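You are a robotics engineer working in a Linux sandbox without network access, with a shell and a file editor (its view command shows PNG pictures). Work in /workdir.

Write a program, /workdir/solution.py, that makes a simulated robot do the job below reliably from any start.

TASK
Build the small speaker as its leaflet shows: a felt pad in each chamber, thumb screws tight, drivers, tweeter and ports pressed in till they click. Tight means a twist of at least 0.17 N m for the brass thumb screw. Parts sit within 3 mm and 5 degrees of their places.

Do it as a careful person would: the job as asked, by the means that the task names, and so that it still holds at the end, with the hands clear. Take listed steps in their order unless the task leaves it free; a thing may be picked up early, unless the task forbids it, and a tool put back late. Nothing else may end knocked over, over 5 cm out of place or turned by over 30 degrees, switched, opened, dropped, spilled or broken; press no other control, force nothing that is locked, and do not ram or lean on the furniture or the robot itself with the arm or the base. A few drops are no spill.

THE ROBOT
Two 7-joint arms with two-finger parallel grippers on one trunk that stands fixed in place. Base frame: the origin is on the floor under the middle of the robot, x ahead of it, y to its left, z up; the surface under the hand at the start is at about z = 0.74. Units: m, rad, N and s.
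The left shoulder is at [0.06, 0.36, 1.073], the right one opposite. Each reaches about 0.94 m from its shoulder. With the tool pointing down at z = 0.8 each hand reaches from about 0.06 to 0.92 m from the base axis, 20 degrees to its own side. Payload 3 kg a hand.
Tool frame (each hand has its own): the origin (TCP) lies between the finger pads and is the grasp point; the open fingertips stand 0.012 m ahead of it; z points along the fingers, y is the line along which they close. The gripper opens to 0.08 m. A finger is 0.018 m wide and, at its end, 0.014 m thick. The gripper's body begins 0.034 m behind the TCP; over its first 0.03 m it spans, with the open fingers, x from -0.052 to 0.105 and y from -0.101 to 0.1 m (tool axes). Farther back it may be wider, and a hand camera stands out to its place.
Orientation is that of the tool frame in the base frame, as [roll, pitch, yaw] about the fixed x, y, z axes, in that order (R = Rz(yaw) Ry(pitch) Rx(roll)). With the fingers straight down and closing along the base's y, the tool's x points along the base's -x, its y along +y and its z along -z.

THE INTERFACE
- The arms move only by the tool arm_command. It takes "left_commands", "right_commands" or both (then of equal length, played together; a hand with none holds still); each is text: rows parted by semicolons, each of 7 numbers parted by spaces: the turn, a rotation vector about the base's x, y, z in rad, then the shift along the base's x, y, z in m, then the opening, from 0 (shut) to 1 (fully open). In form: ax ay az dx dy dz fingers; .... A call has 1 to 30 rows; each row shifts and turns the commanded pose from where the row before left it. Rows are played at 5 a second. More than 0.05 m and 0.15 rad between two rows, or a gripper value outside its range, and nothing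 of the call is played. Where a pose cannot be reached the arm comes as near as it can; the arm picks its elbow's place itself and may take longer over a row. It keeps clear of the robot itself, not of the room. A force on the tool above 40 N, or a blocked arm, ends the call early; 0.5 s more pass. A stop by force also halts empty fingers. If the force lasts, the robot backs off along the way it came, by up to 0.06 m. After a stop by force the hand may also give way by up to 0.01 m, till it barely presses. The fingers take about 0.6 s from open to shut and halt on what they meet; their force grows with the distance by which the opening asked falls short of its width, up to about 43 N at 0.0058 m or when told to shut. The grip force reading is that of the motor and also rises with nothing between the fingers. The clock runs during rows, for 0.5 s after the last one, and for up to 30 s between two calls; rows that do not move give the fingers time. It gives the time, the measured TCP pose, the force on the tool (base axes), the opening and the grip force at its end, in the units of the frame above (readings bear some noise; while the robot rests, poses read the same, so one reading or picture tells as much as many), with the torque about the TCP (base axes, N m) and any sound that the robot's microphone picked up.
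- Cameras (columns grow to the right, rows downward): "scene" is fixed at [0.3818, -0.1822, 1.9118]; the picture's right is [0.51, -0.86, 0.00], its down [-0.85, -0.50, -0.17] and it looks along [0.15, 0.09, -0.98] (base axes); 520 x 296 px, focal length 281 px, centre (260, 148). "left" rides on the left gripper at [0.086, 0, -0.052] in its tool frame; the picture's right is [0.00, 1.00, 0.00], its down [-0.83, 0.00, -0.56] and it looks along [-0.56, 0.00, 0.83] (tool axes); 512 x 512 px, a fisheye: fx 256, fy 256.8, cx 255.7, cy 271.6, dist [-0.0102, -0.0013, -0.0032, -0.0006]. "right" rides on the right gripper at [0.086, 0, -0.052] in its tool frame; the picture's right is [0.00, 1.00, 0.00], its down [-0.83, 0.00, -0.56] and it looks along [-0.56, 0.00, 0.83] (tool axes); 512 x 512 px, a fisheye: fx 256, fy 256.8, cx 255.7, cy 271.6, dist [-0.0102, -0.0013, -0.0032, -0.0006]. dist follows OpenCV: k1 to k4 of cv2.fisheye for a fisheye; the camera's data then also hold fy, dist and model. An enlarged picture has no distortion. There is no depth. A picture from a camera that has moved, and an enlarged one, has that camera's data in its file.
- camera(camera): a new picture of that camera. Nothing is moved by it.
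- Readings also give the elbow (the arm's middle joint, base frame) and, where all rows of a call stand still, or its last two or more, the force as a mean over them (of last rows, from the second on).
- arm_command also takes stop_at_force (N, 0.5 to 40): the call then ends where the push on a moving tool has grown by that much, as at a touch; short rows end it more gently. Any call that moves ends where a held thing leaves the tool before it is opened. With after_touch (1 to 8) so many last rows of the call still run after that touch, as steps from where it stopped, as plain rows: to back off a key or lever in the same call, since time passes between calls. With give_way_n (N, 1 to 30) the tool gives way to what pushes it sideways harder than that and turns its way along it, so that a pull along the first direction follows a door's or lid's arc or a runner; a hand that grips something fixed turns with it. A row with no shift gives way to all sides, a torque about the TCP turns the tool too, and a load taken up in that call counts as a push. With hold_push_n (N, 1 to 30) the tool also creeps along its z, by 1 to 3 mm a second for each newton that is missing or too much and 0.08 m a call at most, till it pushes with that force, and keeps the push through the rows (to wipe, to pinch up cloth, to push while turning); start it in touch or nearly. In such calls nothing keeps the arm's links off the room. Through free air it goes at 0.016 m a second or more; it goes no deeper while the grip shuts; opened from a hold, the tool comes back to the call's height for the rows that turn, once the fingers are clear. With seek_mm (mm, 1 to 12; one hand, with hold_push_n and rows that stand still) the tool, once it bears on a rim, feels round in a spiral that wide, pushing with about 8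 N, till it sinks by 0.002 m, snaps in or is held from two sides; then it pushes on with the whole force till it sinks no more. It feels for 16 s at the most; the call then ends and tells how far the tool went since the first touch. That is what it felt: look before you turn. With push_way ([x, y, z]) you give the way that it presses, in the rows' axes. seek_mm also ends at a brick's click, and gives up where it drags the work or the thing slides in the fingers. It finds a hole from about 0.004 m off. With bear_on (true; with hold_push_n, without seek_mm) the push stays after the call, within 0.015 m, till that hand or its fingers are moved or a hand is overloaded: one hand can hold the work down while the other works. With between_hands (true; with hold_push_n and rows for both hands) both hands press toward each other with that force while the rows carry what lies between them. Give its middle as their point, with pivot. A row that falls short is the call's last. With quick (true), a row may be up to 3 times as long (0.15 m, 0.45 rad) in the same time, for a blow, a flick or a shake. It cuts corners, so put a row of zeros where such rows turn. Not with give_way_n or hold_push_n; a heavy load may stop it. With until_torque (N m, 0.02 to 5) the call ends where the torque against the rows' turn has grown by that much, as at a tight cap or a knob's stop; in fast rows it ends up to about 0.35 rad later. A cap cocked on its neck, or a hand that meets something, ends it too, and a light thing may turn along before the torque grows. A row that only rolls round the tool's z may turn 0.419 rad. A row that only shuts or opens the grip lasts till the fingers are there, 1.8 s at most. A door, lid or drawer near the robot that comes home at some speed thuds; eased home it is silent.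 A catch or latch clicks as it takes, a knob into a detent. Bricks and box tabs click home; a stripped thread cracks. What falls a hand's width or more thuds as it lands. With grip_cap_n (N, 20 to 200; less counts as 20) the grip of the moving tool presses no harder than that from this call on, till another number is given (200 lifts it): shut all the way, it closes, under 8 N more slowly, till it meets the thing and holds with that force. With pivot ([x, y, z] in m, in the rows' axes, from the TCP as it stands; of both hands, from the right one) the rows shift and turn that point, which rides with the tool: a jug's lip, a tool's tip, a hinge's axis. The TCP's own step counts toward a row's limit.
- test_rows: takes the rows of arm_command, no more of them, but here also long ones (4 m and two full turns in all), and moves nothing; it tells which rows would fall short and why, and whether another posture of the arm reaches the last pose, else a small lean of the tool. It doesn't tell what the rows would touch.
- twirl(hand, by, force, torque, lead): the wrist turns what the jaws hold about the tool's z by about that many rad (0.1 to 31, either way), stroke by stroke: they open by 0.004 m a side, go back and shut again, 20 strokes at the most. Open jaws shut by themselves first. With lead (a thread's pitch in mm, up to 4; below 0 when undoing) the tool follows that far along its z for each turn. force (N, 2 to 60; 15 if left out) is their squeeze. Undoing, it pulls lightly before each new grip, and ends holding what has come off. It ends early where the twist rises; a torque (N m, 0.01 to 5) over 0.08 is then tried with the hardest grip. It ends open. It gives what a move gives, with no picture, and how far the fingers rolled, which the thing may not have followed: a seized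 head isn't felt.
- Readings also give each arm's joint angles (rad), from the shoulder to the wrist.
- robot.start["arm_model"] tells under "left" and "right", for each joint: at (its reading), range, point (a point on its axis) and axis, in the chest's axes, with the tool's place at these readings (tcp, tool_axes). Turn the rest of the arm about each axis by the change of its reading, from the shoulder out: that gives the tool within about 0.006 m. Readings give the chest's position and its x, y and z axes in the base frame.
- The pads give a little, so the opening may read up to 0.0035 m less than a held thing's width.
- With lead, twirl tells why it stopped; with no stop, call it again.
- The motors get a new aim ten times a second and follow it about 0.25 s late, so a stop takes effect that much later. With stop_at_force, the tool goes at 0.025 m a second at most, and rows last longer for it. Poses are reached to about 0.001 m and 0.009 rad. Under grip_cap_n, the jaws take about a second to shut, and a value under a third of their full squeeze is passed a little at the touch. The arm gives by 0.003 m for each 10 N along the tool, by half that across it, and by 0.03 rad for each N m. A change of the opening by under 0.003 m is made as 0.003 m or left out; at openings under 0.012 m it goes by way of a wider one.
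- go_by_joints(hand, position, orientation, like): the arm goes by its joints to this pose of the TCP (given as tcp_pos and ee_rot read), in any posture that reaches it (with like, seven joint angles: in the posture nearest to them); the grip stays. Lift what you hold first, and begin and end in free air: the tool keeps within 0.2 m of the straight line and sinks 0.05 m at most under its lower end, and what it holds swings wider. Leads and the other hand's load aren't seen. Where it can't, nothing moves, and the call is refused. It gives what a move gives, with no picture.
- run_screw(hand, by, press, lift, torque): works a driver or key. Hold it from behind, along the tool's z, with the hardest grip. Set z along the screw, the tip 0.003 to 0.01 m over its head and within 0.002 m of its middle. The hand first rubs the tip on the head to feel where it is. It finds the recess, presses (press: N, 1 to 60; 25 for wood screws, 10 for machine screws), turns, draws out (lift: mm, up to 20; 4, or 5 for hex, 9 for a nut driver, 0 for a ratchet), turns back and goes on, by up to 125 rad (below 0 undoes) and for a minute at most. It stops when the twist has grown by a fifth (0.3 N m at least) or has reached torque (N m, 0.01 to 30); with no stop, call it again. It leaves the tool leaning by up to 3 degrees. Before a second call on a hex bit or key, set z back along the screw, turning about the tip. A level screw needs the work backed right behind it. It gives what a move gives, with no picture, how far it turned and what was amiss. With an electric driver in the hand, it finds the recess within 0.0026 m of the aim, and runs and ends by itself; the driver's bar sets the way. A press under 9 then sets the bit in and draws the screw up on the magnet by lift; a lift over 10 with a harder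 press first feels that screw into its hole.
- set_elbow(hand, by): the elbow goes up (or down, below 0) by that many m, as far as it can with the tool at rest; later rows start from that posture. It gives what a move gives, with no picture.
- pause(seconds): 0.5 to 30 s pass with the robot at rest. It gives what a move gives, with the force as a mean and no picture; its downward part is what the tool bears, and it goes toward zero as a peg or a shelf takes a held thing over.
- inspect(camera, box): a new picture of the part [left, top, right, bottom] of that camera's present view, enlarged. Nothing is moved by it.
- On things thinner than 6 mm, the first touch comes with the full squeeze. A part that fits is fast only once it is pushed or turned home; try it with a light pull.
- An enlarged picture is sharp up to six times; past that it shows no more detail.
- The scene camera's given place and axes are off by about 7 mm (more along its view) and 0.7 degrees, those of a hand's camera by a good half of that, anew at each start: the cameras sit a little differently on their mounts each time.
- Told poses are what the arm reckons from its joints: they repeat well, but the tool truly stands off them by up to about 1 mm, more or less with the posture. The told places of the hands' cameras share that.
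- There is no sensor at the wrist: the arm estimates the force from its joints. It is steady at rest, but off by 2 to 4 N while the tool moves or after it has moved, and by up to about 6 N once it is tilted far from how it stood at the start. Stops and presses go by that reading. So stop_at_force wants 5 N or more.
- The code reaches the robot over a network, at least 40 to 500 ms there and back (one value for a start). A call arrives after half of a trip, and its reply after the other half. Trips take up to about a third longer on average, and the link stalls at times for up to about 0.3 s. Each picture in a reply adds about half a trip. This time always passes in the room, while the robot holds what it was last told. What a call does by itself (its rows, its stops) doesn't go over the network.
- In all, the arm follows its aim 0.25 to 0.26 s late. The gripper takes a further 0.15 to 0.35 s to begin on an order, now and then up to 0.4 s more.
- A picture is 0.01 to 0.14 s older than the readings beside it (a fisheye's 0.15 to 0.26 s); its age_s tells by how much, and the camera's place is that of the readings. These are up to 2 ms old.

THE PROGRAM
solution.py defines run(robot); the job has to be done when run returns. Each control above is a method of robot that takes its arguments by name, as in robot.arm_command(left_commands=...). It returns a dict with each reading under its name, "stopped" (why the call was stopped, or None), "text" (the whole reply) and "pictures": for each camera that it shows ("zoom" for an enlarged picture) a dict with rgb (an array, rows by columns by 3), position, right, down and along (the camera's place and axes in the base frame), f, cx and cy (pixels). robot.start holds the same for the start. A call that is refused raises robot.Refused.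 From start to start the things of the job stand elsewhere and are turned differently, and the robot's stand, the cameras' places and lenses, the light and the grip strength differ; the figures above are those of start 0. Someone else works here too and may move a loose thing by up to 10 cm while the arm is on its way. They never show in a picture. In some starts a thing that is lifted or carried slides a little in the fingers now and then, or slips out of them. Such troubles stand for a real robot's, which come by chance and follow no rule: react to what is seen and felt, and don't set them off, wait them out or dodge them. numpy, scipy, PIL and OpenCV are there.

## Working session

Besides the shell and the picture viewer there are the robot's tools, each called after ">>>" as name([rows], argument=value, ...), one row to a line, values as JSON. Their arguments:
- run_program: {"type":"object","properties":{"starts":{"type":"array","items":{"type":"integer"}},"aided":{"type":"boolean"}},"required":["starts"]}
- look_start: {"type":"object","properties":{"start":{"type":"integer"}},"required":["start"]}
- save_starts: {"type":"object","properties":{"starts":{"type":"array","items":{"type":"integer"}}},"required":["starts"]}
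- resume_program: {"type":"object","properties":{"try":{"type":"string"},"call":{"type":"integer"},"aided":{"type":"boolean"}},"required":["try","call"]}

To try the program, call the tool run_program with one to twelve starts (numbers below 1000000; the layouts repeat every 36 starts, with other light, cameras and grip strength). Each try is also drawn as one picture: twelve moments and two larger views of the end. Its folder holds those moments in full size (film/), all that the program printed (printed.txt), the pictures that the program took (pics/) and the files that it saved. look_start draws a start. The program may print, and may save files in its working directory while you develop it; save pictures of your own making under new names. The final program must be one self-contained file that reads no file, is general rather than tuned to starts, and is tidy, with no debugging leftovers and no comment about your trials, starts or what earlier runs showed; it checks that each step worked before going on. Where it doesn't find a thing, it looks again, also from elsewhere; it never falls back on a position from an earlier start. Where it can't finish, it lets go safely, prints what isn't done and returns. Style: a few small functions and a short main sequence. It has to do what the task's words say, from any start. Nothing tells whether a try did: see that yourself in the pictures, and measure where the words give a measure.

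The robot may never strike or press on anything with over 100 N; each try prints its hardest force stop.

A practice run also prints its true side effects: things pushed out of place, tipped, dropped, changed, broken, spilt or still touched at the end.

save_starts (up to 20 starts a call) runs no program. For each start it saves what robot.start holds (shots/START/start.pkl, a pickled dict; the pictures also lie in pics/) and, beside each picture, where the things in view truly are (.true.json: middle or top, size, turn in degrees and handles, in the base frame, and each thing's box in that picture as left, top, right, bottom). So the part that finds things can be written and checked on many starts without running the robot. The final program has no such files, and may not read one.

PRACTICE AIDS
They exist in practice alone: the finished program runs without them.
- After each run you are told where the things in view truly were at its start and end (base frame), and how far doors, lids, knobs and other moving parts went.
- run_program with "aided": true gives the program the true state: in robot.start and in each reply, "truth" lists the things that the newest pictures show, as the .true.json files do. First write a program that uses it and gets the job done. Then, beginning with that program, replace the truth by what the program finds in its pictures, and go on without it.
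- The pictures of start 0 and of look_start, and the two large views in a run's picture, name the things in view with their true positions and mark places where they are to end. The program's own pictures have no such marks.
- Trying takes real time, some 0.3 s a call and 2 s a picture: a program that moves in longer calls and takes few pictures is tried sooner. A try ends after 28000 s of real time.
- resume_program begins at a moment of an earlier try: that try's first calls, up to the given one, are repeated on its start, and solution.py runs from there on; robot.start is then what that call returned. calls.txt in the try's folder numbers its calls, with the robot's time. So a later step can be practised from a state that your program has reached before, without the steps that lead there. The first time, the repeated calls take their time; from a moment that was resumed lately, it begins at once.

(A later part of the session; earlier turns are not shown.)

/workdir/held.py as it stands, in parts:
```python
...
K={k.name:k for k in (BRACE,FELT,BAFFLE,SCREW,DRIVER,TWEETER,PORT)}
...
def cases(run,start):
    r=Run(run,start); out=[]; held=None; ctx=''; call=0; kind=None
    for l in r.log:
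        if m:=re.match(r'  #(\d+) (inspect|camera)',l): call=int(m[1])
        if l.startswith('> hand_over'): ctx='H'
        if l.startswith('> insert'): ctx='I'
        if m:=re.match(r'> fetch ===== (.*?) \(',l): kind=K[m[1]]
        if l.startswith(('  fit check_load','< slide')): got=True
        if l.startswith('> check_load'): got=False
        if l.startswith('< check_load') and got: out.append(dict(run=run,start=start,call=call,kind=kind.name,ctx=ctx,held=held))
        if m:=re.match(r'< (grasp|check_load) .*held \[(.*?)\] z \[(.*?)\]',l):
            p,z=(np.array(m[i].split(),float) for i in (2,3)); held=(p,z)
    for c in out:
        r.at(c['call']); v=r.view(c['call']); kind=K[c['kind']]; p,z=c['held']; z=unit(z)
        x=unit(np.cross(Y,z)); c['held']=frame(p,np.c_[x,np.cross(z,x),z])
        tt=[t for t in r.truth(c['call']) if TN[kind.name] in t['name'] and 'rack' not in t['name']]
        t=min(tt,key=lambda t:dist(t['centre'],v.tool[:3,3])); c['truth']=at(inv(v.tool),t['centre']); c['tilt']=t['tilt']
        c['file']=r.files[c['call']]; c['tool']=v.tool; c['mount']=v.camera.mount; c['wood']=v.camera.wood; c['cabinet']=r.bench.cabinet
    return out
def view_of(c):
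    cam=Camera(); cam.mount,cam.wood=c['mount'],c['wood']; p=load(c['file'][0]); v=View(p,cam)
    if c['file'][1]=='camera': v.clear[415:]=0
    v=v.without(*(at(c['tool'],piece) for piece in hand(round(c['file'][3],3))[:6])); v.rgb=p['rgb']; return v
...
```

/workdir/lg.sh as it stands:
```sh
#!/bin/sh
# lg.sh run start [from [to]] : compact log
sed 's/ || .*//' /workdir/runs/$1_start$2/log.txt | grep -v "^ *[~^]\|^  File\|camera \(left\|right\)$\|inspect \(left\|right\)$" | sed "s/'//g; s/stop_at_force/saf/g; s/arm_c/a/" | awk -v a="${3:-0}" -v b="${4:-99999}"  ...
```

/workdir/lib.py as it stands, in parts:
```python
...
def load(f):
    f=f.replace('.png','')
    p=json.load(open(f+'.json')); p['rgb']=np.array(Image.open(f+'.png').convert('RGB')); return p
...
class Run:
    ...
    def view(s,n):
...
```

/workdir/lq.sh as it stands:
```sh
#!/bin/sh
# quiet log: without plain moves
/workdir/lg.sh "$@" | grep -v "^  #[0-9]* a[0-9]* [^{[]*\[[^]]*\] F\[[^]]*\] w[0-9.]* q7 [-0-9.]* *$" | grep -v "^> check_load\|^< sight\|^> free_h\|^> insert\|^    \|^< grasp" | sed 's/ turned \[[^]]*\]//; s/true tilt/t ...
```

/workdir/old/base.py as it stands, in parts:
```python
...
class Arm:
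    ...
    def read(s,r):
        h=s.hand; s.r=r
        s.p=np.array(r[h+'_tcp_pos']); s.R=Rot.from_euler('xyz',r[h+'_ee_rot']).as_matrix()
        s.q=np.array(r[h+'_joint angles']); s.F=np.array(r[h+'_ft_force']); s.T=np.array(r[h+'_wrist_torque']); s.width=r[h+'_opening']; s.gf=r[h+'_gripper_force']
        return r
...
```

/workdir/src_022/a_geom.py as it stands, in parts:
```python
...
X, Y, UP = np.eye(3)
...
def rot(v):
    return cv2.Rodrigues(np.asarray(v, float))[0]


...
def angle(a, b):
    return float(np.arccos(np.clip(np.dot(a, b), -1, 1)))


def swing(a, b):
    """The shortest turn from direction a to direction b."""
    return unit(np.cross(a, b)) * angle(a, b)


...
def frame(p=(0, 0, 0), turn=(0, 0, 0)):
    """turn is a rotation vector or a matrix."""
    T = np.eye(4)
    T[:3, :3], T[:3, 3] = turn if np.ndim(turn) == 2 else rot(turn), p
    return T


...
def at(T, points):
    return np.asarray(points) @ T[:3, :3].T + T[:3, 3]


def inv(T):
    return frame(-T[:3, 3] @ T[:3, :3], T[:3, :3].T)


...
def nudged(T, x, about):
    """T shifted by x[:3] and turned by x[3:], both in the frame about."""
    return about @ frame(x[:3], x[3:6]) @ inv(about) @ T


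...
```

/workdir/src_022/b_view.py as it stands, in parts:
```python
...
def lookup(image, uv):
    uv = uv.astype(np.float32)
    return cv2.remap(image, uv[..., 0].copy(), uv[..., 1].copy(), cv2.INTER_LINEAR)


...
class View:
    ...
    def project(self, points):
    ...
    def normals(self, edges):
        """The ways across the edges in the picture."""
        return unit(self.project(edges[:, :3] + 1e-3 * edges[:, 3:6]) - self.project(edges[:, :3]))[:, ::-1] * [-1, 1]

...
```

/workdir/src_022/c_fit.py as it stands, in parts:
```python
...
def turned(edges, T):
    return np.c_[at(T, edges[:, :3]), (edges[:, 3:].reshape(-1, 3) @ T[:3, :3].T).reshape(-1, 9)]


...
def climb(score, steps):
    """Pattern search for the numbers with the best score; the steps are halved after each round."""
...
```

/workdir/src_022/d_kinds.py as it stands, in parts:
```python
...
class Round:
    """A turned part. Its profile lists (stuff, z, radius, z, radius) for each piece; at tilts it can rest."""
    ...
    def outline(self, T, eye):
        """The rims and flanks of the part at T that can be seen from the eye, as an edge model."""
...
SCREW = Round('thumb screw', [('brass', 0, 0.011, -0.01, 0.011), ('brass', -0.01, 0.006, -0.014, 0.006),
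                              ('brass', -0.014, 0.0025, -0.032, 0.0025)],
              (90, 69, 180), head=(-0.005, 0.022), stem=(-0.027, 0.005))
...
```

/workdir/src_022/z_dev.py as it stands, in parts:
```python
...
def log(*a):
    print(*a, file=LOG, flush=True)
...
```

View /workdir/m.png

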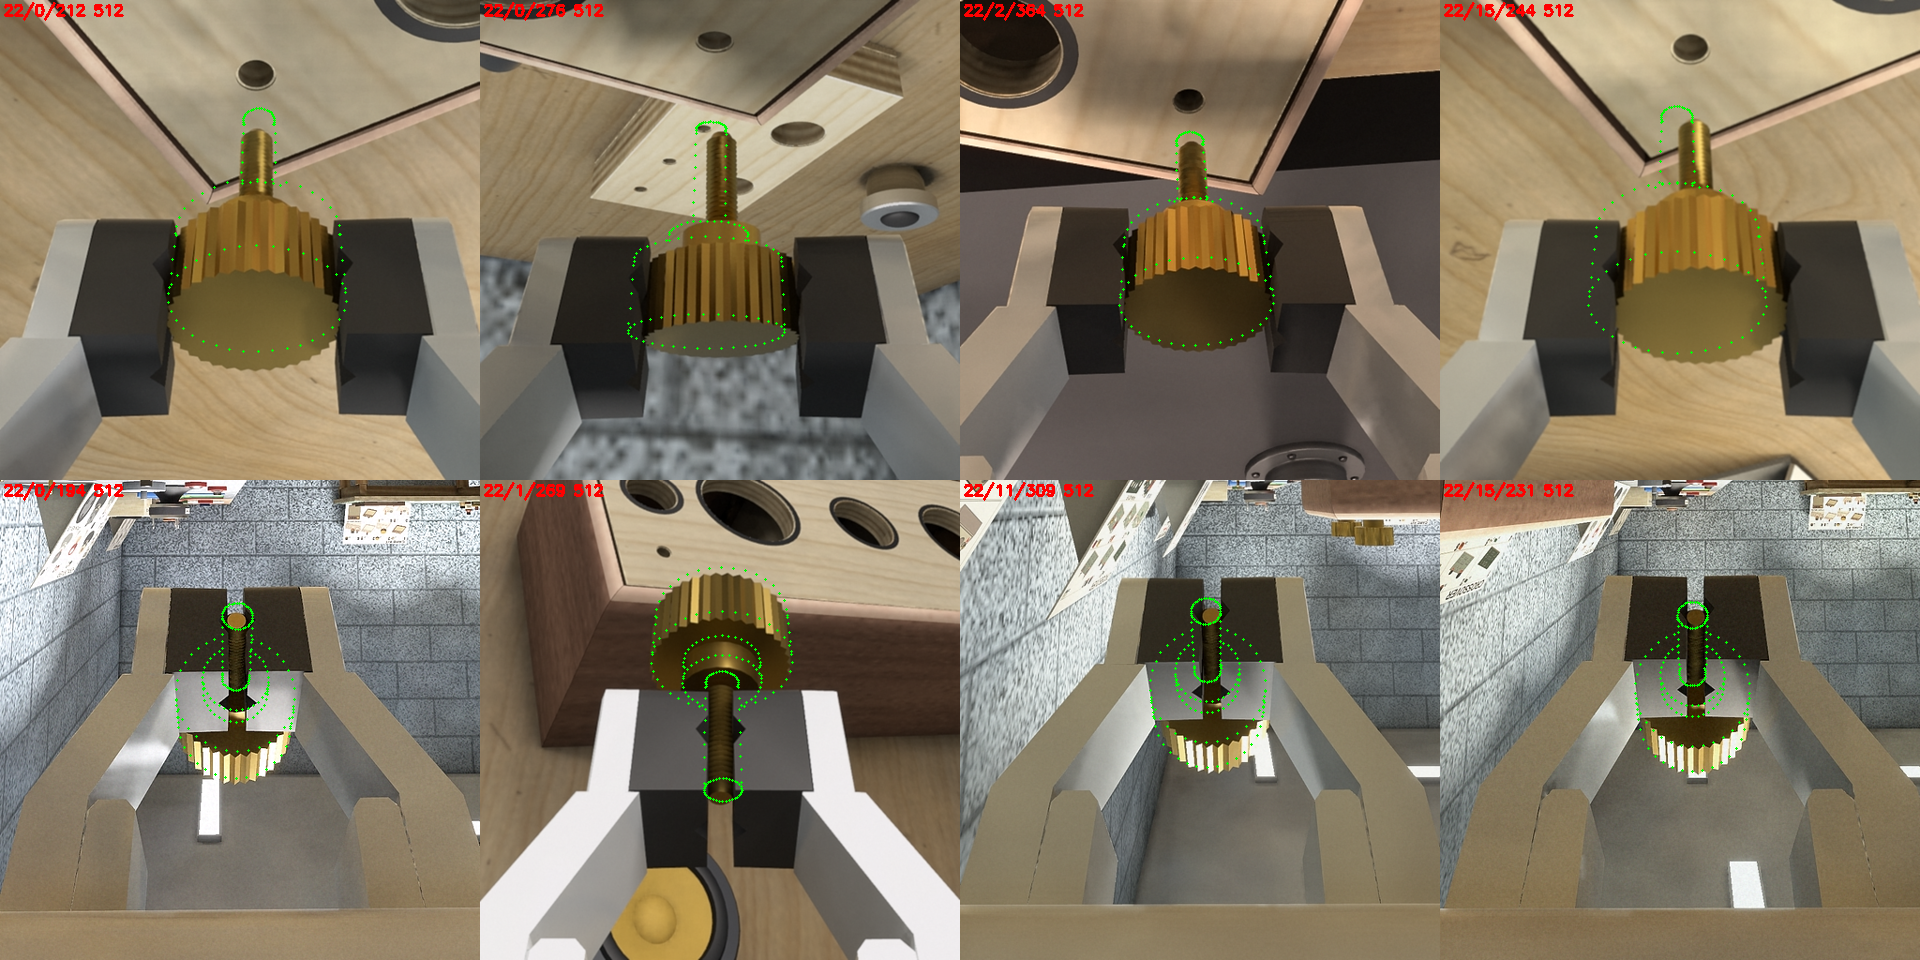

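```bash
cd /workdir && python3 - <<'EOF'
import re,glob,numpy as np
np.set_printoptions(precision=1,suppress=True,linewidth=200)
for s in (0,1,2,4,9,10,11,12,14,15,16,17):
    L=open(f'runs/022_start{s}/log.txt').read().split('\n'); side=None; E={'left':[],'right':[]}; cal=[]
    for l in L:
        if m:=re.match(r'  #\d+ (?:camera|inspect) (\w+)',l): side=m[1]
        if m:=re.match(r'< sight \d+s True.*err \[(.*?)\]',l): E[side].append(np.array(m[1].split(),float))
        if m:=re.match(r'< calibrate \d+s (\w+) \[(.*?)\].*err \[(.*?)\]',l): cal.append(f"{m[1][0]} {np.array(m[2].split(),float)*1000} e{m[3]}")
    print(s,*cal,*[f"{k[0]} n{len(v)} rms {np.sqrt(np.mean(np.square(v),0))}" for k,v in E.items() if v],sep=' | ')
EOF
for s in 0 1 2 4 9 11 12 15 16 17; do echo "== $s"; awk '/^> fetch =====/{on=/thumb/} on && /^> insert/{printf "\n"; ins=1} on && ins && /stop_at_force|seek_mm/{ match($0,/p\[[^]]*\]/); split(substr($0,RSTART+2,RLENGTH-3),p,","); printf "%s %s%s%s ", $1, p[3], (/TOUCH/?"T":""), (/seek/?"S":"")} on && /fit hover/{ sub(/.*merit/,""); gsub(/turned \[[^]]*\]/,""); printf "| %s", $0; ins=0} /^!!/{ins=0}' runs/022_start$s/log.txt | cut -c1-200; echo; done
```

```text
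0 | r [ -3.3   0.2  -2.3 -16.7   7.2   5.7] e 0.6 -0.5 -0.  | l [ 3.   1.5  1.2 -5.3  1.  -0.2] e 1.5  0.2 -0.  | l n21 rms [1.7 0.7 0.5] | r n15 rms [0.6 0.5 0.4]
1 | r [-0.2  2.6 -5.6  2.5  0.9  1.1] e-0.8 -0.7 -0.  | l [ 0.1 -0.9  2.8  1.7 -3.5 -1.5] e-0.2 -2.7 -0.  | l n15 rms [0.3 2.3 0.3] | r n6 rms [0.7 0.6 0.2]
2 | r [-3.   2.   1.6 13.5  3.2  8.1] e-0.7  0.2 -0.  | l [-0.5  0.6 -7.5 -1.2  0.3  0.3] e 1.5 -1.4 -0.  | l n27 rms [2.2 1.5 1.5] | r n8 rms [0.8 0.5 0.2]
4 | r [ 0.4  0.5 -0.9 -0.   3.  -2.2] e0.2 0.6 0.  | l [ 0.7 -1.3  1.7 -2.4  0.9  1.4] e-2.  -0.9  0.  | l n12 rms [1.8 0.7 0.3]
9 | r [-1.8  1.  -8.3  0.7  4.6  5.3] e-0.5  0.  -0.  | l [ 1.5 -1.4  3.1  0.6  3.1  1.2] e-1.8  0.2 -0.  | l n14 rms [2.  0.4 0.3]
10 | r [ 5.2 -4.1 -1.   6.8 -8.6 -5.7] e 0.9  1.2 -0.  | l [  0.1   2.1 -12.7  -3.4  -2.6   0.3] e 1.6  1.7 -0.  | l n6 rms [1.8 1.8 0.2]
11 | r [ 2.5 -1.5 -1.  -5.7  0.8 -0.9] e-0.6  0.4 -0.  | l [ -2.8   1.2 -12.3   4.2  -2.9  -1.1] e-2.8 -1.2 -0.  | l n23 rms [2.6 1.1 1.3] | r n6 rms [0.6 0.5 0.2]
12 | r [-1.4 -2.7 -0.7  0.5  5.1  3. ] e 1.1 -0.3 -0.  | l [-6.  -1.3 -0.7  8.2  1.4  2.3] e 1.4 -1.7 -0.  | l n28 rms [1.8 1.9 0.5] | r n9 rms [1.5 1.1 0.3]
14 | r [ 1.   2.  -4.2 -0.2  6.   0.9] e-0.3 -0.8 -0.  | l [-1.3 -1.5 -4.4 -1.2  1.5  2.3] e-2.3 -1.6 -0.  | l n8 rms [2.3 1.3 0.2]
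15 | r [-0.2  0.5  2.4  2.1  1.2 -1.3] e-0.1 -0.3  0.  | l [-2.8 -1.4  0.2 -2.6 -3.6 -2.4] e-2.3  0.5  0.  | l n15 rms [1.8 1.4 0.3] | r n5 rms [0.7 0.6 0.5]
16 | r [ 2.6  3.8  2.1 -1.  -0.4  0.1] e 0.4  0.3 -0.  | l [ 2.  -0.4 -0.2 -0.2 -0.5  0. ] e-1.2 -0.8 -0.  | l n22 rms [1.3 1.1 1.7] | r n5 rms [0.4 0.2 0.2]
17 | r [-2.3 -0.3 -7.6 -1.9  6.5  2.9] e0.2 1.2 0.  | l [-2.8 -1.3 -3.4  0.7  0.5  0.6] e0.3 0.9 0.  | l n20 rms [1.1 1.4 0.8] | r n10 rms [0.4 0.9 0.3]
== 0

#214 0.8612T |  0.95 moved [ 0.8  1.1 -0. ]  [err [1.5 1.7 0. ] true tilt 0 yaw 59.0]
#253 0.8803T #254 0.8729S #255 0.8641 |  0.87 moved [ 5.6 -0.9 -0. ]  [err [-3.2 -8.9 -5.1] true tilt 68 yaw 14.0]
#278 0.8712T |  0.83 moved [-12.1  24.3   0.1]  [err [-4.3  9.2 -4.7] true tilt 67 yaw 78.0]
#307 0.8741T #308 0.8618S |  0.93 moved [-2.2  2.3  0. ]  [err [0.2 0.7 0.1] true tilt 13 yaw -82.0]
#337 0.8682T #338 0.8612S |  0.73 moved [0.4 0.7 0. ]  [err [ 3.7 -8.1 -6.3] true tilt 82 yaw 26.0]
#369 0.8711T #370 0.8588S |  0.96 moved [ 1.1 -1.2 -0. ]  [err [ 1.4 -1.4 -0.2] true tilt 0 yaw -74.0]
#414 0.8749T #415 0.8623S |  0.94 moved [ 0.   1.1 -0. ]  [err [1.2 2.2 0.1] true tilt 0 yaw 74.0]
#487 0.8729T #488 0.8603S |  0.94 moved [ 0.7 -0.8 -0. ]  [err [ 1.5 -0.7  0.1] true tilt 0 yaw -7.0]

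== 1

#331 0.8729T #332 0.8604S |  0.96 moved [-1.  -0.7 -0. ]  [err [-1.6 -0.9 -0.2] true tilt 0 yaw 121.0]
#386 0.8724T #387 0.8598S |  0.95 moved [0.3 1.7 0. ]  [err [ 0.1 -0.9  0.2] true tilt 0 yaw -92.0]
#425 0.8632T |  0.97 moved [ 1.2  1.2 -0. ]  [err [ 1.  -1.2 -0.2] true tilt 0 yaw -7.0]
#489 0.866T |  0.95 moved [-1.7  0.3 -0. ]  [err [-1.  -2.1 -0. ] true tilt 0 yaw 154.0]

== 2

#210 0.8632T |  0.95 moved [ 1.4  0.7 -0. ]  [err [ 3.4 -0.8  0.1] true tilt 0 yaw -2.0]
#257 0.876T #258 0.8636S |  0.94 moved [ 1.4 -0.5 -0. ]  [err [ 3.9 -1.8 -0.2] true tilt 0 yaw -40.0]
#366 0.8711T #367 0.8585S |  0.93 moved [-1.4 -0.7 -0. ]  [err [-2.6 -0.5  0. ] true tilt 0 yaw -63.0]
#409 0.8612T |  0.95 moved [-1.4  0.5 -0. ]  [err [ 1.2 -0.6 -0.1] true tilt 0 yaw 143.0]

== 4

#213 0.8754T #214 0.8725S #215 0.872T #220 0.8725T #221 0.8722S #222 0.8723T #227 0.8716T #228 0.859S |  0.94 moved [-2.6 -2.   0. ]  [err [-3.3 -0.7 -1.4] true tilt 13 yaw 40.0]
|  0.92 moved [ 9.3 14.6 -0. ]  [err [-2.5 -0.2  0.6] true tilt 0 yaw -16.0]



== 9

#275 0.8747T #276 0.8626S |  0.95 moved [ 2.7 -0.1 -0. ]  [err [-0.3  0.  -0.1] true tilt 0 yaw 129.0]
#356 0.8599T |  0.95 moved [ 1.7 -0.8 -0. ]  [err [-1.  -0.1 -0.1] true tilt 0 yaw 43.0]
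#408 0.8759T #409 0.8635S |  0.97 moved [ 1.1  1.5 -0. ]  [err [-1.2  1.4 -0.4] true tilt 0 yaw 59.0]

== 11

#235 0.8625T |  0.96 moved [ 1.1  0.4 -0. ]  [err [-0.6 -0.6 -0. ] true tilt 0 yaw -41.0]
#277 0.8614T |  0.95 moved [ 1.1 -0.3 -0. ]  [err [-1.6 -1.4  0. ] true tilt 0 yaw -16.0]
#329 0.8754T #330 0.8627S |  0.94 moved [-1.5  0.3 -0. ]  [err [-4.4 -0.6  0.1] true tilt 0 yaw 158.0]
#376 0.8642T |  0.96 moved [-1.1 -0.8 -0. ]  [err [-3.4 -2.2 -0.3] true tilt 0 yaw -155.0]

== 12

#228 0.8739T #229 0.8616S |  0.96 moved [ 1.5 -1.9 -0. ]  [err [ 1.6 -2.3 -0.1] true tilt 0 yaw -68.0]
|  0.00 moved [32.8 36.1 -0. ]  [err [235.1 -13.8  94.8] true tilt 68 yaw -42.0]
#317 0.8613T |  0.95 moved [1.1 0.4 0. ]  [err [ 1.6  0.1 -0.2] true tilt 0 yaw 49.0]
#365 0.875T #366 0.8699S #367 0.8689T #372 0.8719T #373 0.8585S |  0.46 moved [-2.8 -9.1  0. ]  [err [ 5.3  6.3 -5.3] true tilt 68 yaw 90.0]
#397 0.8767T #398 0.8724S #399 0.8722T #404 0.8771T #405 0.8754S #406 0.8752T #411 0.8765T #412 0.8764S #413 0.8764T #418 0.8765T #419 0.8763S #420 0.8764T 
#458 0.8732T #459 0.8606S |  0.95 moved [ 0.8 -1.9 -0. ]  [err [ 1.4 -2.2  0.2] true tilt 0 yaw -136.0]
#490 0.8566 |  0.59 moved [-1.7 -9.4  0. ]  [err [-3.2  6.9 -8.1] true tilt 90 yaw -163.0]
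#513 0.8714T #514 0.8591S |  0.95 moved [ 0.7  0.8 -0. ]  [err [ 2.2  0.  -0.3] true tilt 0 yaw -12.0]

== 15

#246 0.8737T #247 0.8679S |  0.56 moved [-0.8 -2.2  0. ]  [err [ 2.3  8.8 -5.1] true tilt 69 yaw -53.0]
#294 0.8631T |  0.95 moved [ 1.9 -1.1  0. ]  [err [ 1.8 -0.7  0.1] true tilt 0 yaw 173.0]
#354 0.8601T |  0.96 moved [ 1.1  1.1 -0. ]  [err [-2.4  2.8 -0.1] true tilt 0 yaw 72.0]
#404 0.8725T #405 0.861S |  0.96 moved [-0.   1.1 -0. ]  [err [-2.1  2.6 -0.2] true tilt 0 yaw 65.0]
#451 0.8632T |  0.95 moved [ 1.2 -1.1 -0. ]  [err [ 1.1 -0.9  0.5] true tilt 0 yaw -49.0]

== 16

#217 0.8629T |  0.95 moved [ 0.4  1.1 -0. ]  [err [ 0.   1.1 -0.1] true tilt 0 yaw 54.0]
#259 0.8612T |  0.94 moved [-0.3  1.1 -0. ]  [err [-1.4  1.1  0.1] true tilt 0 yaw 83.0]
#302 0.8736T #303 0.8609S |  0.94 moved [-0.  -1.1 -0. ]  [err [-1.1 -2.5  0.3] true tilt 0 yaw -98.0]
#346 0.8624T |  0.95 moved [ 0.7 -1.2 -0. ]  [err [ 0.  -2.2 -0.2] true tilt 0 yaw -63.0]

== 17

#251 0.8752T #252 0.8624S |  0.95 moved [ 0.7  1.2 -0. ]  [err [0.7 2.9 0.1] true tilt 0 yaw -12.0]
#318 0.875T #319 0.8629S |  0.96 moved [ 1.6 -1.  -0. ]  [err [ 0.9 -0.1 -0. ] true tilt 0 yaw -40.0]
#395 0.8607T |  0.95 moved [ 1.2 -1.  -0. ]  [err [1.9 0.  0. ] true tilt 0 yaw -81.0]
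#434 0.8733T #435 0.8608S |  0.95 moved [ 0.3  1.1 -0. ]  [err [ 0.9  3.4 -0.1] true tilt 0 yaw 63.0]
```

```bash
cd /workdir && W=210 ./lq.sh 022 4 228 312 | grep -v "fit check_load" | cut -c1-210
```

```text
  #228 a2 t651.7 L p[0.6293,0.1981,0.859] F[0.2,1.5,3.3] w0.0207 q7 1.372 {hold_push_n: 8,seek_mm: 4,push_way: [0,0,-1]} [the left tool went since the first touch: [0.0007,0.0051,-0.0124],stopped in row 2 (left
> finished [ 0.131 -0.041  0.019]
  fit sight baffle merit 0.92 moved [-0.2 -0.1 -0.2] [err [-1.5 -1.  -0.2] tt 0 yaw 92.0]
  fit hover thumb screw merit 0.94 moved [-2.6 -2.   0. ] [err [-3.3 -0.7 -1.4] tt 13 yaw 40.0]
  #234 a8 t660.3 L p[0.6289,0.2022,0.8604] F[-0.6,-0.2,1.9] w0.0337 q7 0.953 {saf: 8} 
  #235 twirl t728.6 L p[0.6323,0.2043,0.8619] F[-0.3,1.0,1.7] w0.0337 q7 -3.538 {by: 31,force: 60,torque: 0.22,lead: 0.8} [fingers rolled: 20.944,strokes: 7]
  #236 twirl t792.7 L p[0.6322,0.2037,0.8638] F[0.3,0.5,0.0] w0.0326 q7 -3.52 {by: 31,force: 60,torque: 0.22,lead: 0.8} [fingers rolled: 15.708,strokes: 6]
  #237 twirl t856.4 L p[0.632,0.2028,0.8654] F[0.2,0.1,1.0] w0.0326 q7 -3.519 {by: 31,force: 60,torque: 0.22,lead: 0.8} [fingers rolled: 15.708,strokes: 6]
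  #238 twirl t920.6 L p[0.6316,0.2041,0.8671] F[0.3,-0.9,1.8] w0.0333 q7 -3.533 {by: 31,force: 60,torque: 0.22,lead: 0.8} [fingers rolled: 15.708,strokes: 6]
  #239 twirl t985.8 L p[0.6308,0.2051,0.8658] F[0.1,-0.6,1.6] w0.0323 q7 -3.533 {by: 31,force: 60,torque: 0.22,lead: 0.8} [fingers rolled: 15.708,strokes: 6]
< finished 1s False
> fetch ===== thumb screw (4 to go) after call 240
< search 4s thumb screw 0.55 [0.629 0.205 0.858] t7 | 0.22 [ 0.611 -0.09   0.851] t90 | 0.00 [0.547 0.356 0.778] t90 | -0.38 [0.737 0.015 0.776] t0 | -0.49 [0.772 0.016 0.751] t90 | -0.85 [0.543 0.341 0.778] t9
< locate 5s [0.6289 0.2047 0.8578] yaw 0.0 tilt 7 [err [-0.3 -1.6  0.9] tt 0 yaw -73.0]
< plan 1s left final True w 0.022 lean 7 cam -180
  fit pick thumb screw merit 0.82 moved [0.8 0.3 0. ] [err [ 0.5 -1.6  0.9] tt 0 yaw -73.0]
  #252 a10 t1017.6 L p[0.6294,0.2052,0.858] F[-0.9,0.5,1.5] w0.0422 q7 0.452 {saf: 8} 
  fit sight baffle merit 0.09 moved [ 0.8 -1.3  0.4] [err [ -0.7  -4.3 -15.6] tt 6 yaw 93.0]
  fit sight baffle merit 0.12 moved [-3.9  2.   0.8] [err [ -0.4  -2.  -14.2] tt 5 yaw 91.0]
  fit sight baffle merit 0.12 moved [0.4 3.3 1.3] [err [  6.9  -1.7 -11.7] tt 5 yaw 90.0]
  #267 a10 t1049.8 L p[0.6314,0.2038,0.8925] F[-1.1,-0.7,2.1] w0.0 q7 1.422  [heard: thud,stopped in row 8 (left hand): the held thing left the tool]
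!! insert: the thumb screw slipped out
> finished [ 0.131 -0.041  0.019]
  fit sight baffle merit 0.14 moved [-0.7  4.3  0.6] [err [ -6.2 -13.7   0.6] tt 0 yaw 89.0]
  fit sight baffle merit 0.17 moved [-3.3  2.7 -0.5] [err [ -8.7 -15.3  -0.5] tt 0 yaw 89.0]
  fit sight baffle merit 0.11 moved [-0.5  0.7 -0.2] [err [ -6.  -17.3  -0.2] tt 0 yaw 89.0]
  fit hover thumb screw merit 0.92 moved [ 9.3 14.6 -0. ] [err [-2.5 -0.2  0.6] tt 0 yaw -16.0]
< finished 7s False
> fetch ===== thumb screw (4 to go) after call 281
< search 2s thumb screw 0.58 [0.642 0.219 0.854] t0 | 0.35 [0.715 0.021 0.773] t90 | 0.00 [0.824 0.064 0.773] t90 | -0.56 [0.746 0.015 0.749] t90 | -0.59 [0.498 0.329 0.781] t69 | -0.81 [0.496 0.335 0.778] t90
< locate 3s [0.6423 0.2187 0.8538] yaw 0.0 tilt 0 [err [-0.7 -0.3 -4.2] tt 0 yaw -16.0]
< plan 1s left final True w 0.022 lean 0 cam 180
  fit pick thumb screw merit 0.87 moved [3.8 0.  0. ] [err [ 3.1 -0.3 -4.2] tt 0 yaw -16.0]
  #291 a10 t1100.3 L p[0.646,0.2186,0.8548] F[-0.5,-0.8,1.4] w0.0418 q7 0.328 {saf: 8} 
  fit sight baffle merit 0.11 moved [-2.  -0.3  0.7] [err [  0.5  -4.3 -19.3] tt 7 yaw 91.0]
  fit sight baffle merit 0.08 moved [ 3.3 -1.2  1.2] [err [  6.8  -3.2 -16.8] tt 6 yaw 91.0]
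  fit sight baffle merit 0.09 moved [-3.7  0.6  0.5] [err [  2.8  -1.4 -15.5] tt 5 yaw 90.0]
  fit sight baffle merit 0.10 moved [-1.9  1.1  0.5] [err [  7.6  -1.9 -13.5] tt 5 yaw 89.0]
!! insert: the thumb screw does not go into its seat
> lay_down 
  #310 a30 t1144.8 L p[0.5196,0.0895,1.0148] F[0.2,0.2,0.8] w0.0 q7 0.398  [heard: thud,stopped in row 19 (left hand): the held thing left the tool]
!! lay_down: the thumb screw slipped out
> fetch ===== thumb screw (4 to go) after call 310
```

View /workdir/runs/022_start4/film.png

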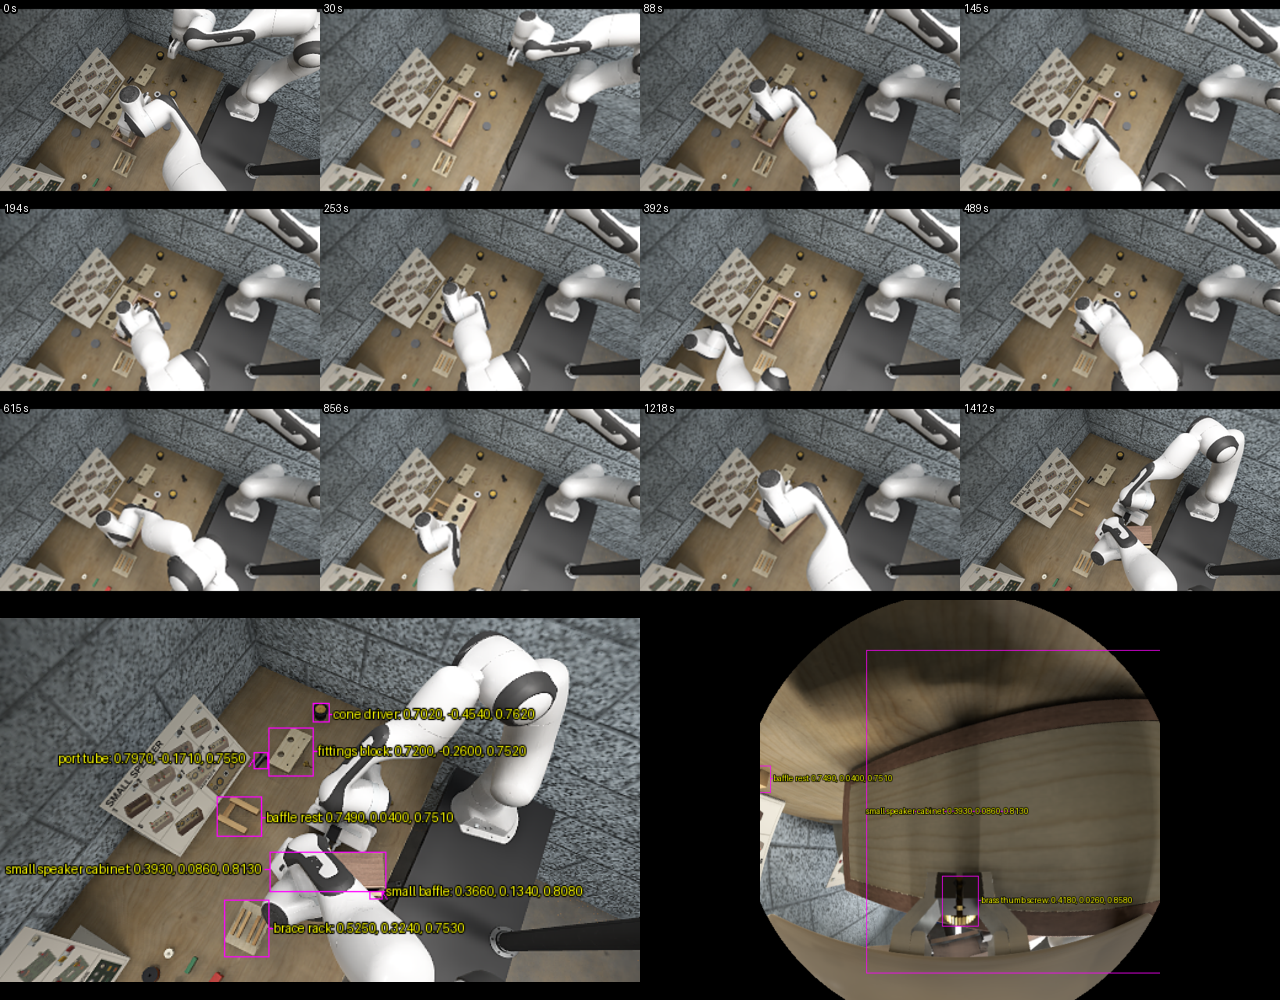

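```bash
cd /workdir && python3 - <<'EOF'
s=open('held.py').read()
s=s.replace("""    for l in r.log:
""","""    E={'left':[],'right':[]}; side=None
    for l in r.log:
        if m:=re.match(r'  #\\d+ (?:camera|inspect) (\\w+)',l): side=m[1]
        if m:=re.match(r'< (?:sight \\d+s True|calibrate).*err \\[(.*?)\\]',l): E[side].append(np.array(m[1].split(),float)/1000)
""",1)
s=s.replace("ctx=ctx,held=held))","ctx=ctx,held=held,side=side,off=E[side][-1] if ctx=='I' else np.median(E[side],0)))")
s=s.replace("c['truth']=at(inv(v.tool),t['centre'])","c['truth']=at(inv(v.tool),t['centre']+c['off'])")
open('held.py','w').write(s)
EOF
python3 held.py; cat > t58.py <<'EOF'
from held import *
C=[c for c in pickle.load(open('held.pkl','rb')) if c['kind']=='thumb screw' and c['ctx']=='I' and c['tilt']<3 and c['run']>=21]
def slopes_of(v,s):
    t=cv2.GaussianBlur(v.tint[...,::2].copy(),(0,0),s); return np.dstack([cv2.Sobel(t,-1,1,0),cv2.Sobel(t,-1,0,1)])*v.clear[...,None]*s/1.5
def merit(v,sl,e,g0=0.25):
    uv,n=v.project(e[None,:,:3]),v.normals(e); s=lookup(sl,uv)[0]
    a=np.linalg.norm(s[:,:2]*n[:,:1]+s[:,2:]*n[:,1:],axis=1)
    return (a/(a+g0)).sum()/(lookup(v.clear,uv).sum()+5)
def kind(p): 
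    rh,hh,rc,hc,rs,L=p
    return Round('s',[('brass',0,rh,-hh,rh),('brass',-hh,rc,-hh-hc,rc),('brass',-hh-hc,rs,-L,rs)],(0,),(0,0))
V=[]
for c in C:
    v=view_of(c); T=c['tool']@c['held']; T=frame(at(c['tool'],c['truth'])+UP*0.016,rot(swing(T[:3,2],UP))@T[:3,:3]); V.append((c,v,slopes_of(v,2.5),T))
print(len(V))
def fitall(p,V):
    k=kind(p); ms=[];xs=[]
    for c,v,sl,T in V:
        e=k.outline(T,v.eye); T0=T
        about=frame(T[:3,3],c['tool'][:3,:3])
        f=lambda x: merit(v,sl,turned(e,nudged(np.eye(4),x,about)))-0.01*(x[4]/0.03)**2
        x=max((x0+climb(lambda x:f(x0+x),np.array([.001,.001,.001,0,.02,0])) for x0 in [np.r_[a*.0015*np.array([.6,0,.8]),0,0,0] for a in (-1,0,1)]),key=f); ms.append(f(x)); xs.append(np.r_[c['tool'][:3,:3]@x[:3]*[0,0,1],x])
    return np.mean(ms),np.array(xs)*1000
if __name__=='__main__':
  p=np.array([.0106,.010,.006,.004,.0025,.032]); V=V[::2]
  best,xs=fitall(p,V); print(p,best,np.median(xs,0).round(1),xs.std(0).round(1),flush=True)
  for it in range(2):
    for i,d in ((1,.0005),(5,.001),(2,.0005),(3,.0005),(4,.0002)):
        for sg in (1,-1):
            while True:
                q=p.copy(); q[i]+=sg*d/(it+1); m,xs=fitall(q,V)
                if m>best: p,best=q,m; print(p*1000,round(best,4),np.median(xs,0).round(1)[2:],xs.std(0).round(1)[2:],flush=True)
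                else: break
EOF
time python3 t58.py
```

```text
48
[0.0106 0.01   0.006  0.004  0.0025 0.032 ] 0.7306585579964545 [  0.    0.    0.   -0.8   0.    0.    0.  -18.8   0. ] [ 0.   0.   0.4  0.6  0.6  0.5  0.  11.   0. ]
[10.6 10.5  6.   4.   2.5 32. ] 0.7532 [  0.   -0.7   0.    0.    0.  -17.5   0. ] [0.5 0.6 0.6 0.6 0.  8.7 0. ]
[10.6 11.   6.   4.   2.5 32. ] 0.7671 [  0.   -1.2   0.    0.    0.  -13.8   0. ] [0.4 0.6 0.6 0.5 0.  7.1 0. ]
[10.6 11.   6.   4.   2.5 31. ] 0.7736 [ 0.  -0.9  0.   0.   0.   0.   0. ] [0.4 0.6 0.7 0.5 0.  4.8 0. ]
[10.6 11.   6.5  4.   2.5 31. ] 0.7754 [ 0.  -1.  -0.1  0.   0.  -1.2  0. ] [0.4 0.6 0.6 0.5 0.  5.3 0. ]
[10.6  10.75  6.5   4.    2.5  31.  ] 0.7793 [ 0.2 -0.8 -0.1  0.   0.  -2.5  0. ] [0.4 0.5 0.6 0.5 0.  5.6 0. ]
[10.6  10.75  6.5   4.    2.4  31.  ] 0.7794 [ 0.1 -0.9 -0.1  0.   0.   0.   0. ] [0.4 0.5 0.6 0.5 0.  5.7 0. ]
real	0m18.227s
user	0m17.786s
sys	0m0.620s
```

```bash
cd /workdir && cat > t59.py <<'EOF'
from held import *
name,ctx,blur,g0,wp=sys.argv[1],sys.argv[2],*map(float,sys.argv[3:6])
C=[c for c in pickle.load(open('held.pkl','rb')) if c['kind'].endswith(name) and c['ctx'] in ctx and c['run']>=21]
k=K[C[0]['kind']]
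if k is SCREW: k=Round('s',[('brass',0,.0105,-.011,.0105),('brass',-.011,.0065,-.0148,.0065),('brass',-.0148,.0024,-.031,.0024)],(0,),(0,0))
def slide2(view, outline, T, about):
    tint = cv2.GaussianBlur(view.tint[..., ::2].copy(), (0, 0), blur)
    slopes = np.dstack([cv2.Sobel(tint, -1, 1, 0), cv2.Sobel(tint, -1, 0, 1)]) * view.clear[..., None]*blur/1.5
    steps, sideways = np.linspace(-0.012, 0.012, 25), np.array([-0.001, 0, 0.001]) - (inv(about) @ T)[1, 3]
    shifts, full = np.array(list(product(steps, sideways, steps))), len(outline(T, view.eye))
    def merits(shifts,turn):
        P = nudged(T, np.r_[0, 0, 0, 0, turn, 0], about)
        edges = outline(P, view.eye)
        uv, normal = view.project(edges[:, :3] + (shifts@about[:3,:3].T)[:, None]), view.normals(edges)
        slope = lookup(slopes, uv)
        across, whole = ((slope[..., :2] * normal[:, :1] + slope[..., 2:] * normal[:, 1:]) ** 2).sum(-1), (slope ** 2).sum(-1)
        merit = 1.8 * ((2 * across - whole) / (whole + g0)).sum(1) / (lookup(view.clear, uv).sum(1) + 0.3 * full)
        return merit - wp*(5.5 * np.linalg.norm(shifts[:,::2], axis=1) + 0.14 * abs(turn))
    turns=np.radians(range(-42, 43, 3)); M=np.array([merits(shifts,t) for t in turns]); i,j=np.unravel_index(M.argmax(),M.shape)
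    fine=shifts[j]+np.array(list(product(np.linspace(-.0015,.0015,10),np.linspace(-.0008,.0008,5),np.linspace(-.0015,.0015,10)))); turns=turns[i]+np.radians(range(-3,4))
    M=np.array([merits(fine,t) for t in turns]); i,j=np.unravel_index(M.argmax(),M.shape)
    return nudged(T,np.r_[fine[j],0,turns[i],0],about),M.max()
def err(c,T): return np.r_[(at(inv(c['tool'])@T,k.middle)-c['truth'])*1000, np.degrees(angle(T[:3,2],UP))-c['tilt']]
R=[]
for c in C:
    v=view_of(c); T=c['tool']@c['held']; T1,m=slide2(v,k.outline,T,c['tool']); R.append(np.r_[err(c,T),err(c,T1),m])
R=np.array(R); bad=(np.linalg.norm(R[:,4:7],axis=1)>2.5)|(np.abs(R[:,7])>5)
print(sys.argv[1:],'n',len(R),'bad',bad.sum(),'mean',R[~bad,4:8].mean(0).round(1),'sd',R[~bad,4:8].std(0).round(1),'good merits',np.percentile(R[~bad,8],[0,10,50]).round(2))
for c,r in list(zip(np.array(C)[bad],R[bad]))[:14]: print('  ',c['run'],c['start'],c['call'],c['ctx'],r[:4].round().astype(int),r[4:8].round().astype(int),r[8].round(2))
EOF
export OMP_NUM_THREADS=1; (python3 t59.py screw I 2.5 0.03 1 > o1.txt; python3 t59.py screw I 3.5 0.06 1 >> o1.txt) & (python3 t59.py screw I 2.5 0.1 1 > o2.txt; python3 t59.py screw I 1.5 0.03 1 >> o2.txt); wait; cat o1.txt o2.txt
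```

```text
['screw', 'I', '2.5', '0.03', '1'] n 62 bad 15 mean [-0.8 -0.  -0.6  0.2] sd [0.7 0.7 0.6 0.7] good merits [0.63 0.89 0.99]
   21 6 265 I [-2 -3 -2 -1] [-2 -1  0  1] 0.91
   21 6 272 I [ -7   1   4 -20] [-19  -1  -8 -14] 0.44
   21 6 279 I [-6 -1  6 -3] [-5 -5  3  3] 0.5
   21 6 286 I [-7  0  6 -4] [-9 -5  5  0] 0.49
   22 0 305 I [-1  1 -2 -1] [-3  1  0 -1] 0.9
   22 0 335 I [ -2  -3   1 -12] [ -8  -2  -7 -11] 0.57
   22 0 367 I [ 1  2 -1 -1] [ 2  0 -2  1] 0.97
   22 1 423 I [-1  1 -3 -1] [-2 -1  0  1] 1.04
   22 12 370 I [ -9   2   4 -40] [ -3   2   2 -24] 0.49
   22 12 409 I [ -7   1   3 -17] [-3  1  2  5] 0.81
   22 12 416 I [-2  1  2 -3] [-3  1  1 -3] 0.85
   22 12 488 I [-12   9  12 -90] [-17   9  11 -61] 0.47
   22 15 244 I [ 1 -2 -1 -1] [ -6  -2 -10   5] 0.39
   22 15 402 I [ 1 -2  0 -1] [-17   0   5  41] 0.34
['screw', 'I', '3.5', '0.06', '1'] n 62 bad 17 mean [-1.  -0.1 -0.6  0.3] sd [0.7 0.6 0.6 0.6] good merits [0.61 0.85 0.98]
   21 6 265 I [-2 -3 -2 -1] [-3 -1  1  1] 0.92
   21 6 272 I [ -7   1   4 -20] [-19  -1  -8 -14] 0.46
   21 6 279 I [-6 -1  6 -3] [-6 -5  4  2] 0.49
   21 6 286 I [-7  0  6 -4] [-10  -5   6   0] 0.51
   21 6 353 I [-1 -2  1 -5] [-3 -1  0 -1] 1.01
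   22 0 212 I [ 1  0 -2 -1] [ 0  0 -3 -1] 0.99
   22 0 305 I [-1  1 -2 -1] [-3  1  0 -1] 0.86
   22 0 335 I [ -2  -3   1 -12] [ -9  -2  -6 -11] 0.53
   22 0 367 I [ 1  2 -1 -1] [ 1  0 -2  1] 1.04
   22 12 363 I [-2  2  0 -1] [-2  2  1  0] 1.08
   22 12 370 I [ -9   2   4 -40] [-13   2   5 -12] 0.5
   22 12 402 I [ -1   1   5 -18] [-2  1  1 -1] 0.98
   22 12 409 I [ -7   1   3 -17] [-2  1  1  5] 0.82
   22 12 416 I [-2  1  2 -3] [-3  1  2 -3] 0.82
['screw', 'I', '2.5', '0.1', '1'] n 62 bad 13 mean [-0.9 -0.  -0.6  0. ] sd [0.5 0.7 0.6 0.6] good merits [0.45 0.83 0.93]
   21 6 265 I [-2 -3 -2 -1] [-3 -1  1  0] 0.81
   21 6 272 I [ -7   1   4 -20] [-19  -1  -8 -14] 0.36
   21 6 279 I [-6 -1  6 -3] [-5 -5  3  3] 0.48
   21 6 286 I [-7  0  6 -4] [-10  -5   5   2] 0.5
   22 0 305 I [-1  1 -2 -1] [-3  1  0 -1] 0.84
   22 0 335 I [ -2  -3   1 -12] [-13  -3   6  10] 0.44
   22 0 367 I [ 1  2 -1 -1] [-2  0 -3  7] 0.79
   22 12 370 I [ -9   2   4 -40] [ -3   2   2 -24] 0.44
   22 12 409 I [ -7   1   3 -17] [-3  1  2  5] 0.76
   22 12 416 I [-2  1  2 -3] [-3  1  2 -3] 0.81
   22 12 488 I [-12   9  12 -90] [-17   9  11 -61] 0.43
   22 15 402 I [ 1 -2  0 -1] [-16   0   4  38] 0.31
   22 4 225 I [-6  0  5 -1] [-9  1  7 10] 0.66
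['screw', 'I', '1.5', '0.03', '1'] n 62 bad 16 mean [-0.7 -0.1 -0.7  0.1] sd [0.6 0.7 0.6 0.6] good merits [0.44 0.84 0.94]
   21 6 265 I [-2 -3 -2 -1] [-5 -1  3  1] 0.66
   21 6 272 I [ -7   1   4 -20] [-23  -1   8  20] 0.36
   21 6 279 I [-6 -1  6 -3] [-5 -5  3  4] 0.45
   21 6 286 I [-7  0  6 -4] [-8 -5  4  1] 0.45
   21 6 525 I [ 1 -2 -2 -1] [-4  0  3  1] 0.76
   22 0 335 I [ -2  -3   1 -12] [ -8  -2  -7 -11] 0.5
   22 0 367 I [ 1  2 -1 -1] [ 1  0 -2 -1] 0.81
   22 0 485 I [-1  0  1 -2] [-6  0  4  3] 0.78
   22 12 370 I [ -9   2   4 -40] [ -7   2   2 -18] 0.5
   22 12 395 I [-1  3 -1 -1] [-2  1  1 -1] 0.9
   22 12 409 I [ -7   1   3 -17] [-3  1  2  5] 0.72
   22 12 416 I [-2  1  2 -3] [-3  1  1 -3] 0.81
   22 12 488 I [-12   9  12 -90] [-13   9  11 -77] 0.39
   22 15 244 I [ 1 -2 -1 -1] [-9 -2 -8  2] 0.32
```

```bash
cd /workdir && sed -i 's/np.array(\[-0.001, 0, 0.001\])/np.linspace(-0.0024,0.0024,5)/; s/R.append(np.r_\[err(c,T),err(c,T1),m\])/R.append(np.r_[err(c,T),err(c,T1),m,1000*(inv(c["tool"])@T1)[1,3]])/' t59.py && cat >> t59.py <<'EOF'
if len(sys.argv)>6:
    for key in sorted({(c['run'],c['start'],c['side']) for c in C}): print(key,[round(float(r[9]),1) for c,r in zip(C,R) if (c['run'],c['start'],c['side'])==key and r[8]>0.7],end='; ')
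EOF
export OMP_NUM_THREADS=1; (python3 t59.py screw I 2.5 0.06 1 y > o1.txt) & (python3 t59.py screw H 2.5 0.06 1 > o2.txt); wait; cat o1.txt; echo; cat o2.txt
```

```text
['screw', 'I', '2.5', '0.06', '1', 'y'] n 62 bad 9 mean [-0.9  0.1 -0.6  0.1] sd [0.6 0.7 0.5 0.7] good merits [0.67 0.87 0.97]
   21 6 279 I [-6 -1  6 -3] [-3  0  1  3] 0.74
   22 0 305 I [-1  1 -2 -1] [-3  1  0 -1] 0.87
   22 0 335 I [ -2  -3   1 -12] [ -1  -1   0 -11] 0.5
   22 0 367 I [ 1  2 -1 -1] [-2  0 -3  7] 0.86
   22 12 370 I [ -9   2   4 -40] [ 1  1 -2 -6] 0.48
   22 12 409 I [ -7   1   3 -17] [-2  1  1  4] 0.78
   22 12 416 I [-2  1  2 -3] [-3  1  2 -3] 0.82
   22 12 488 I [-12   9  12 -90] [-15   9  10 -59] 0.46
   22 4 225 I [-6  0  5 -1] [-2  1  0  0] 0.8
(21, 6, 'left') [2.4, 2.4, 2.8, 1.6, 2.0]; (21, 6, 'right') [0.4, -0.0]; (21, 13, 'left') [-1.6]; (21, 13, 'right') [0.4, 0.4, 0.4]; (22, 0, 'left') [0.0, -0.4, 2.0, -0.8]; (22, 0, 'right') [0.4, 0.0, 0.4]; (22, 1, 'left') [-1.2, -1.2, 2.4]; (22, 1, 'right') [0.0]; (22, 2, 'left') [-0.4, 0.4, 0.4]; (22, 2, 'right') [0.8]; (22, 4, 'left') [1.6, 1.6, 2.0]; (22, 9, 'left') [0.4, -0.8, 1.6]; (22, 11, 'left') [0.0, -1.6, 1.6, -0.8]; (22, 12, 'left') [-1.6, -1.2, -1.6, -1.2, -1.6, -1.2, -0.8]; (22, 12, 'right') [-0.4, -0.0]; (22, 15, 'left') [3.2, 3.2, 3.2]; (22, 15, 'right') [0.8, 1.2]; (22, 16, 'left') [1.6, 1.6, -1.2, -1.2]; (22, 17, 'left') [0.8, 0.8]; (22, 17, 'right') [0.8, 0.8]; 
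['screw', 'H', '2.5', '0.06', '1'] n 52 bad 44 mean [-0.   1.  -0.8 -1. ] sd [0.8 0.8 0.6 1.8] good merits [0.43 0.45 0.64]
   21 13 292 H [-1  0 -5 -7] [ -4  -1  -4 -28] 0.4
   21 13 384 H [-1 -4  0  0] [-4  0  1 -3] 0.43
   21 13 458 H [-1 -3  0  0] [-5 -3 -2 24] 0.46
   21 13 543 H [ 1 -4  1 -3] [ 7 -4  5 -1] 0.37
   21 13 591 H [-2 -1  0  0] [-11   1  -2  18] 0.52
   21 6 253 H [-3  1  1  0] [-4  0  2 -5] 0.53
   21 6 337 H [-1  1  1 -5] [ -4   1  -3 -23] 0.41
   21 6 408 H [-3  0 -1  0] [-5 -2  1 -5] 0.43
   21 6 453 H [-2  1  2  0] [ 3  2 -2 -3] 0.45
   21 6 512 H [-2  0  0  0] [-4 -1  0 -6] 0.49
   22 0 194 H [-2  1  0  0] [ 0  4 -2  3] 0.42
   22 0 238 H [-1  0 -1  1] [-10   0   9  -1] 0.31
   22 0 399 H [-2 -1  1  0] [-13  -1   8  10] 0.4
   22 0 466 H [ 0 -2  0  2] [-10  -4   5   2] 0.43
```

```bash
cd /workdir && export OMP_NUM_THREADS=1; (python3 t59.py port IH 2.5 0.06 1 > o1.txt) & (python3 t59.py driver IH 2.5 0.06 1 > o2.txt; python3 t59.py tweeter IH 2.5 0.06 1 >> o2.txt); wait; cat o1.txt o2.txt
```

```text
['port', 'IH', '2.5', '0.06', '1'] n 66 bad 30 mean [-0.6  0.2 -0.1  1. ] sd [1.1 0.6 0.8 1.5] good merits [0.88 0.95 1.01]
   21 13 812 H [ -3   0  -8 -29] [ 1  0 -3 -1] 1.05
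   21 13 910 H [ 3  1  1 -2] [ 2  0 -2  1] 0.99
   21 6 673 H [ 7  0 -1 -5] [ 2 -1 -1  1] 0.93
   21 6 771 I [-3 -3 -1 -7] [-3  0  1  2] 0.92
   21 6 799 I [  3  -1 -11 -11] [-3  0  2  0] 0.95
   21 6 830 H [-4  1  1  0] [-2  1  2  0] 1.08
   21 6 1205 H [ 8 -1 -2  0] [ 2  0 -2  2] 0.98
   22 0 660 H [ 7  1  0 -1] [ 4  1 -2  4] 0.95
   22 0 683 I [-4  0  3 -2] [-4  1  1 -1] 0.99
   22 0 690 I [-5  0  3 -4] [-3  1  1 -2] 1.01
   22 11 570 I [ 2  1 -2  0] [-4  0  2  1] 1.01
   22 11 577 I [-4  0  9  1] [-4 -1  6  2] 1.04
   22 11 584 I [-3  2  5 -1] [-3  1  1 -1] 1.08
   22 12 639 I [ 0  3  3 -2] [-1  2  2  0] 1.0
['driver', 'IH', '2.5', '0.06', '1'] n 18 bad 0 mean [-1.2  0.2  0.2  0.7] sd [0.6 0.5 0.5 0.9] good merits [1.12 1.14 1.17]
['tweeter', 'IH', '2.5', '0.06', '1'] n 10 bad 1 mean [-1.1  0.5 -0.4  0.4] sd [0.7 0.6 0.5 1. ] good merits [0.93 0.99 1.06]
   22 1 590 I [ 138  429 -141  -66] [ 130  427 -135  -57] 0.52
```

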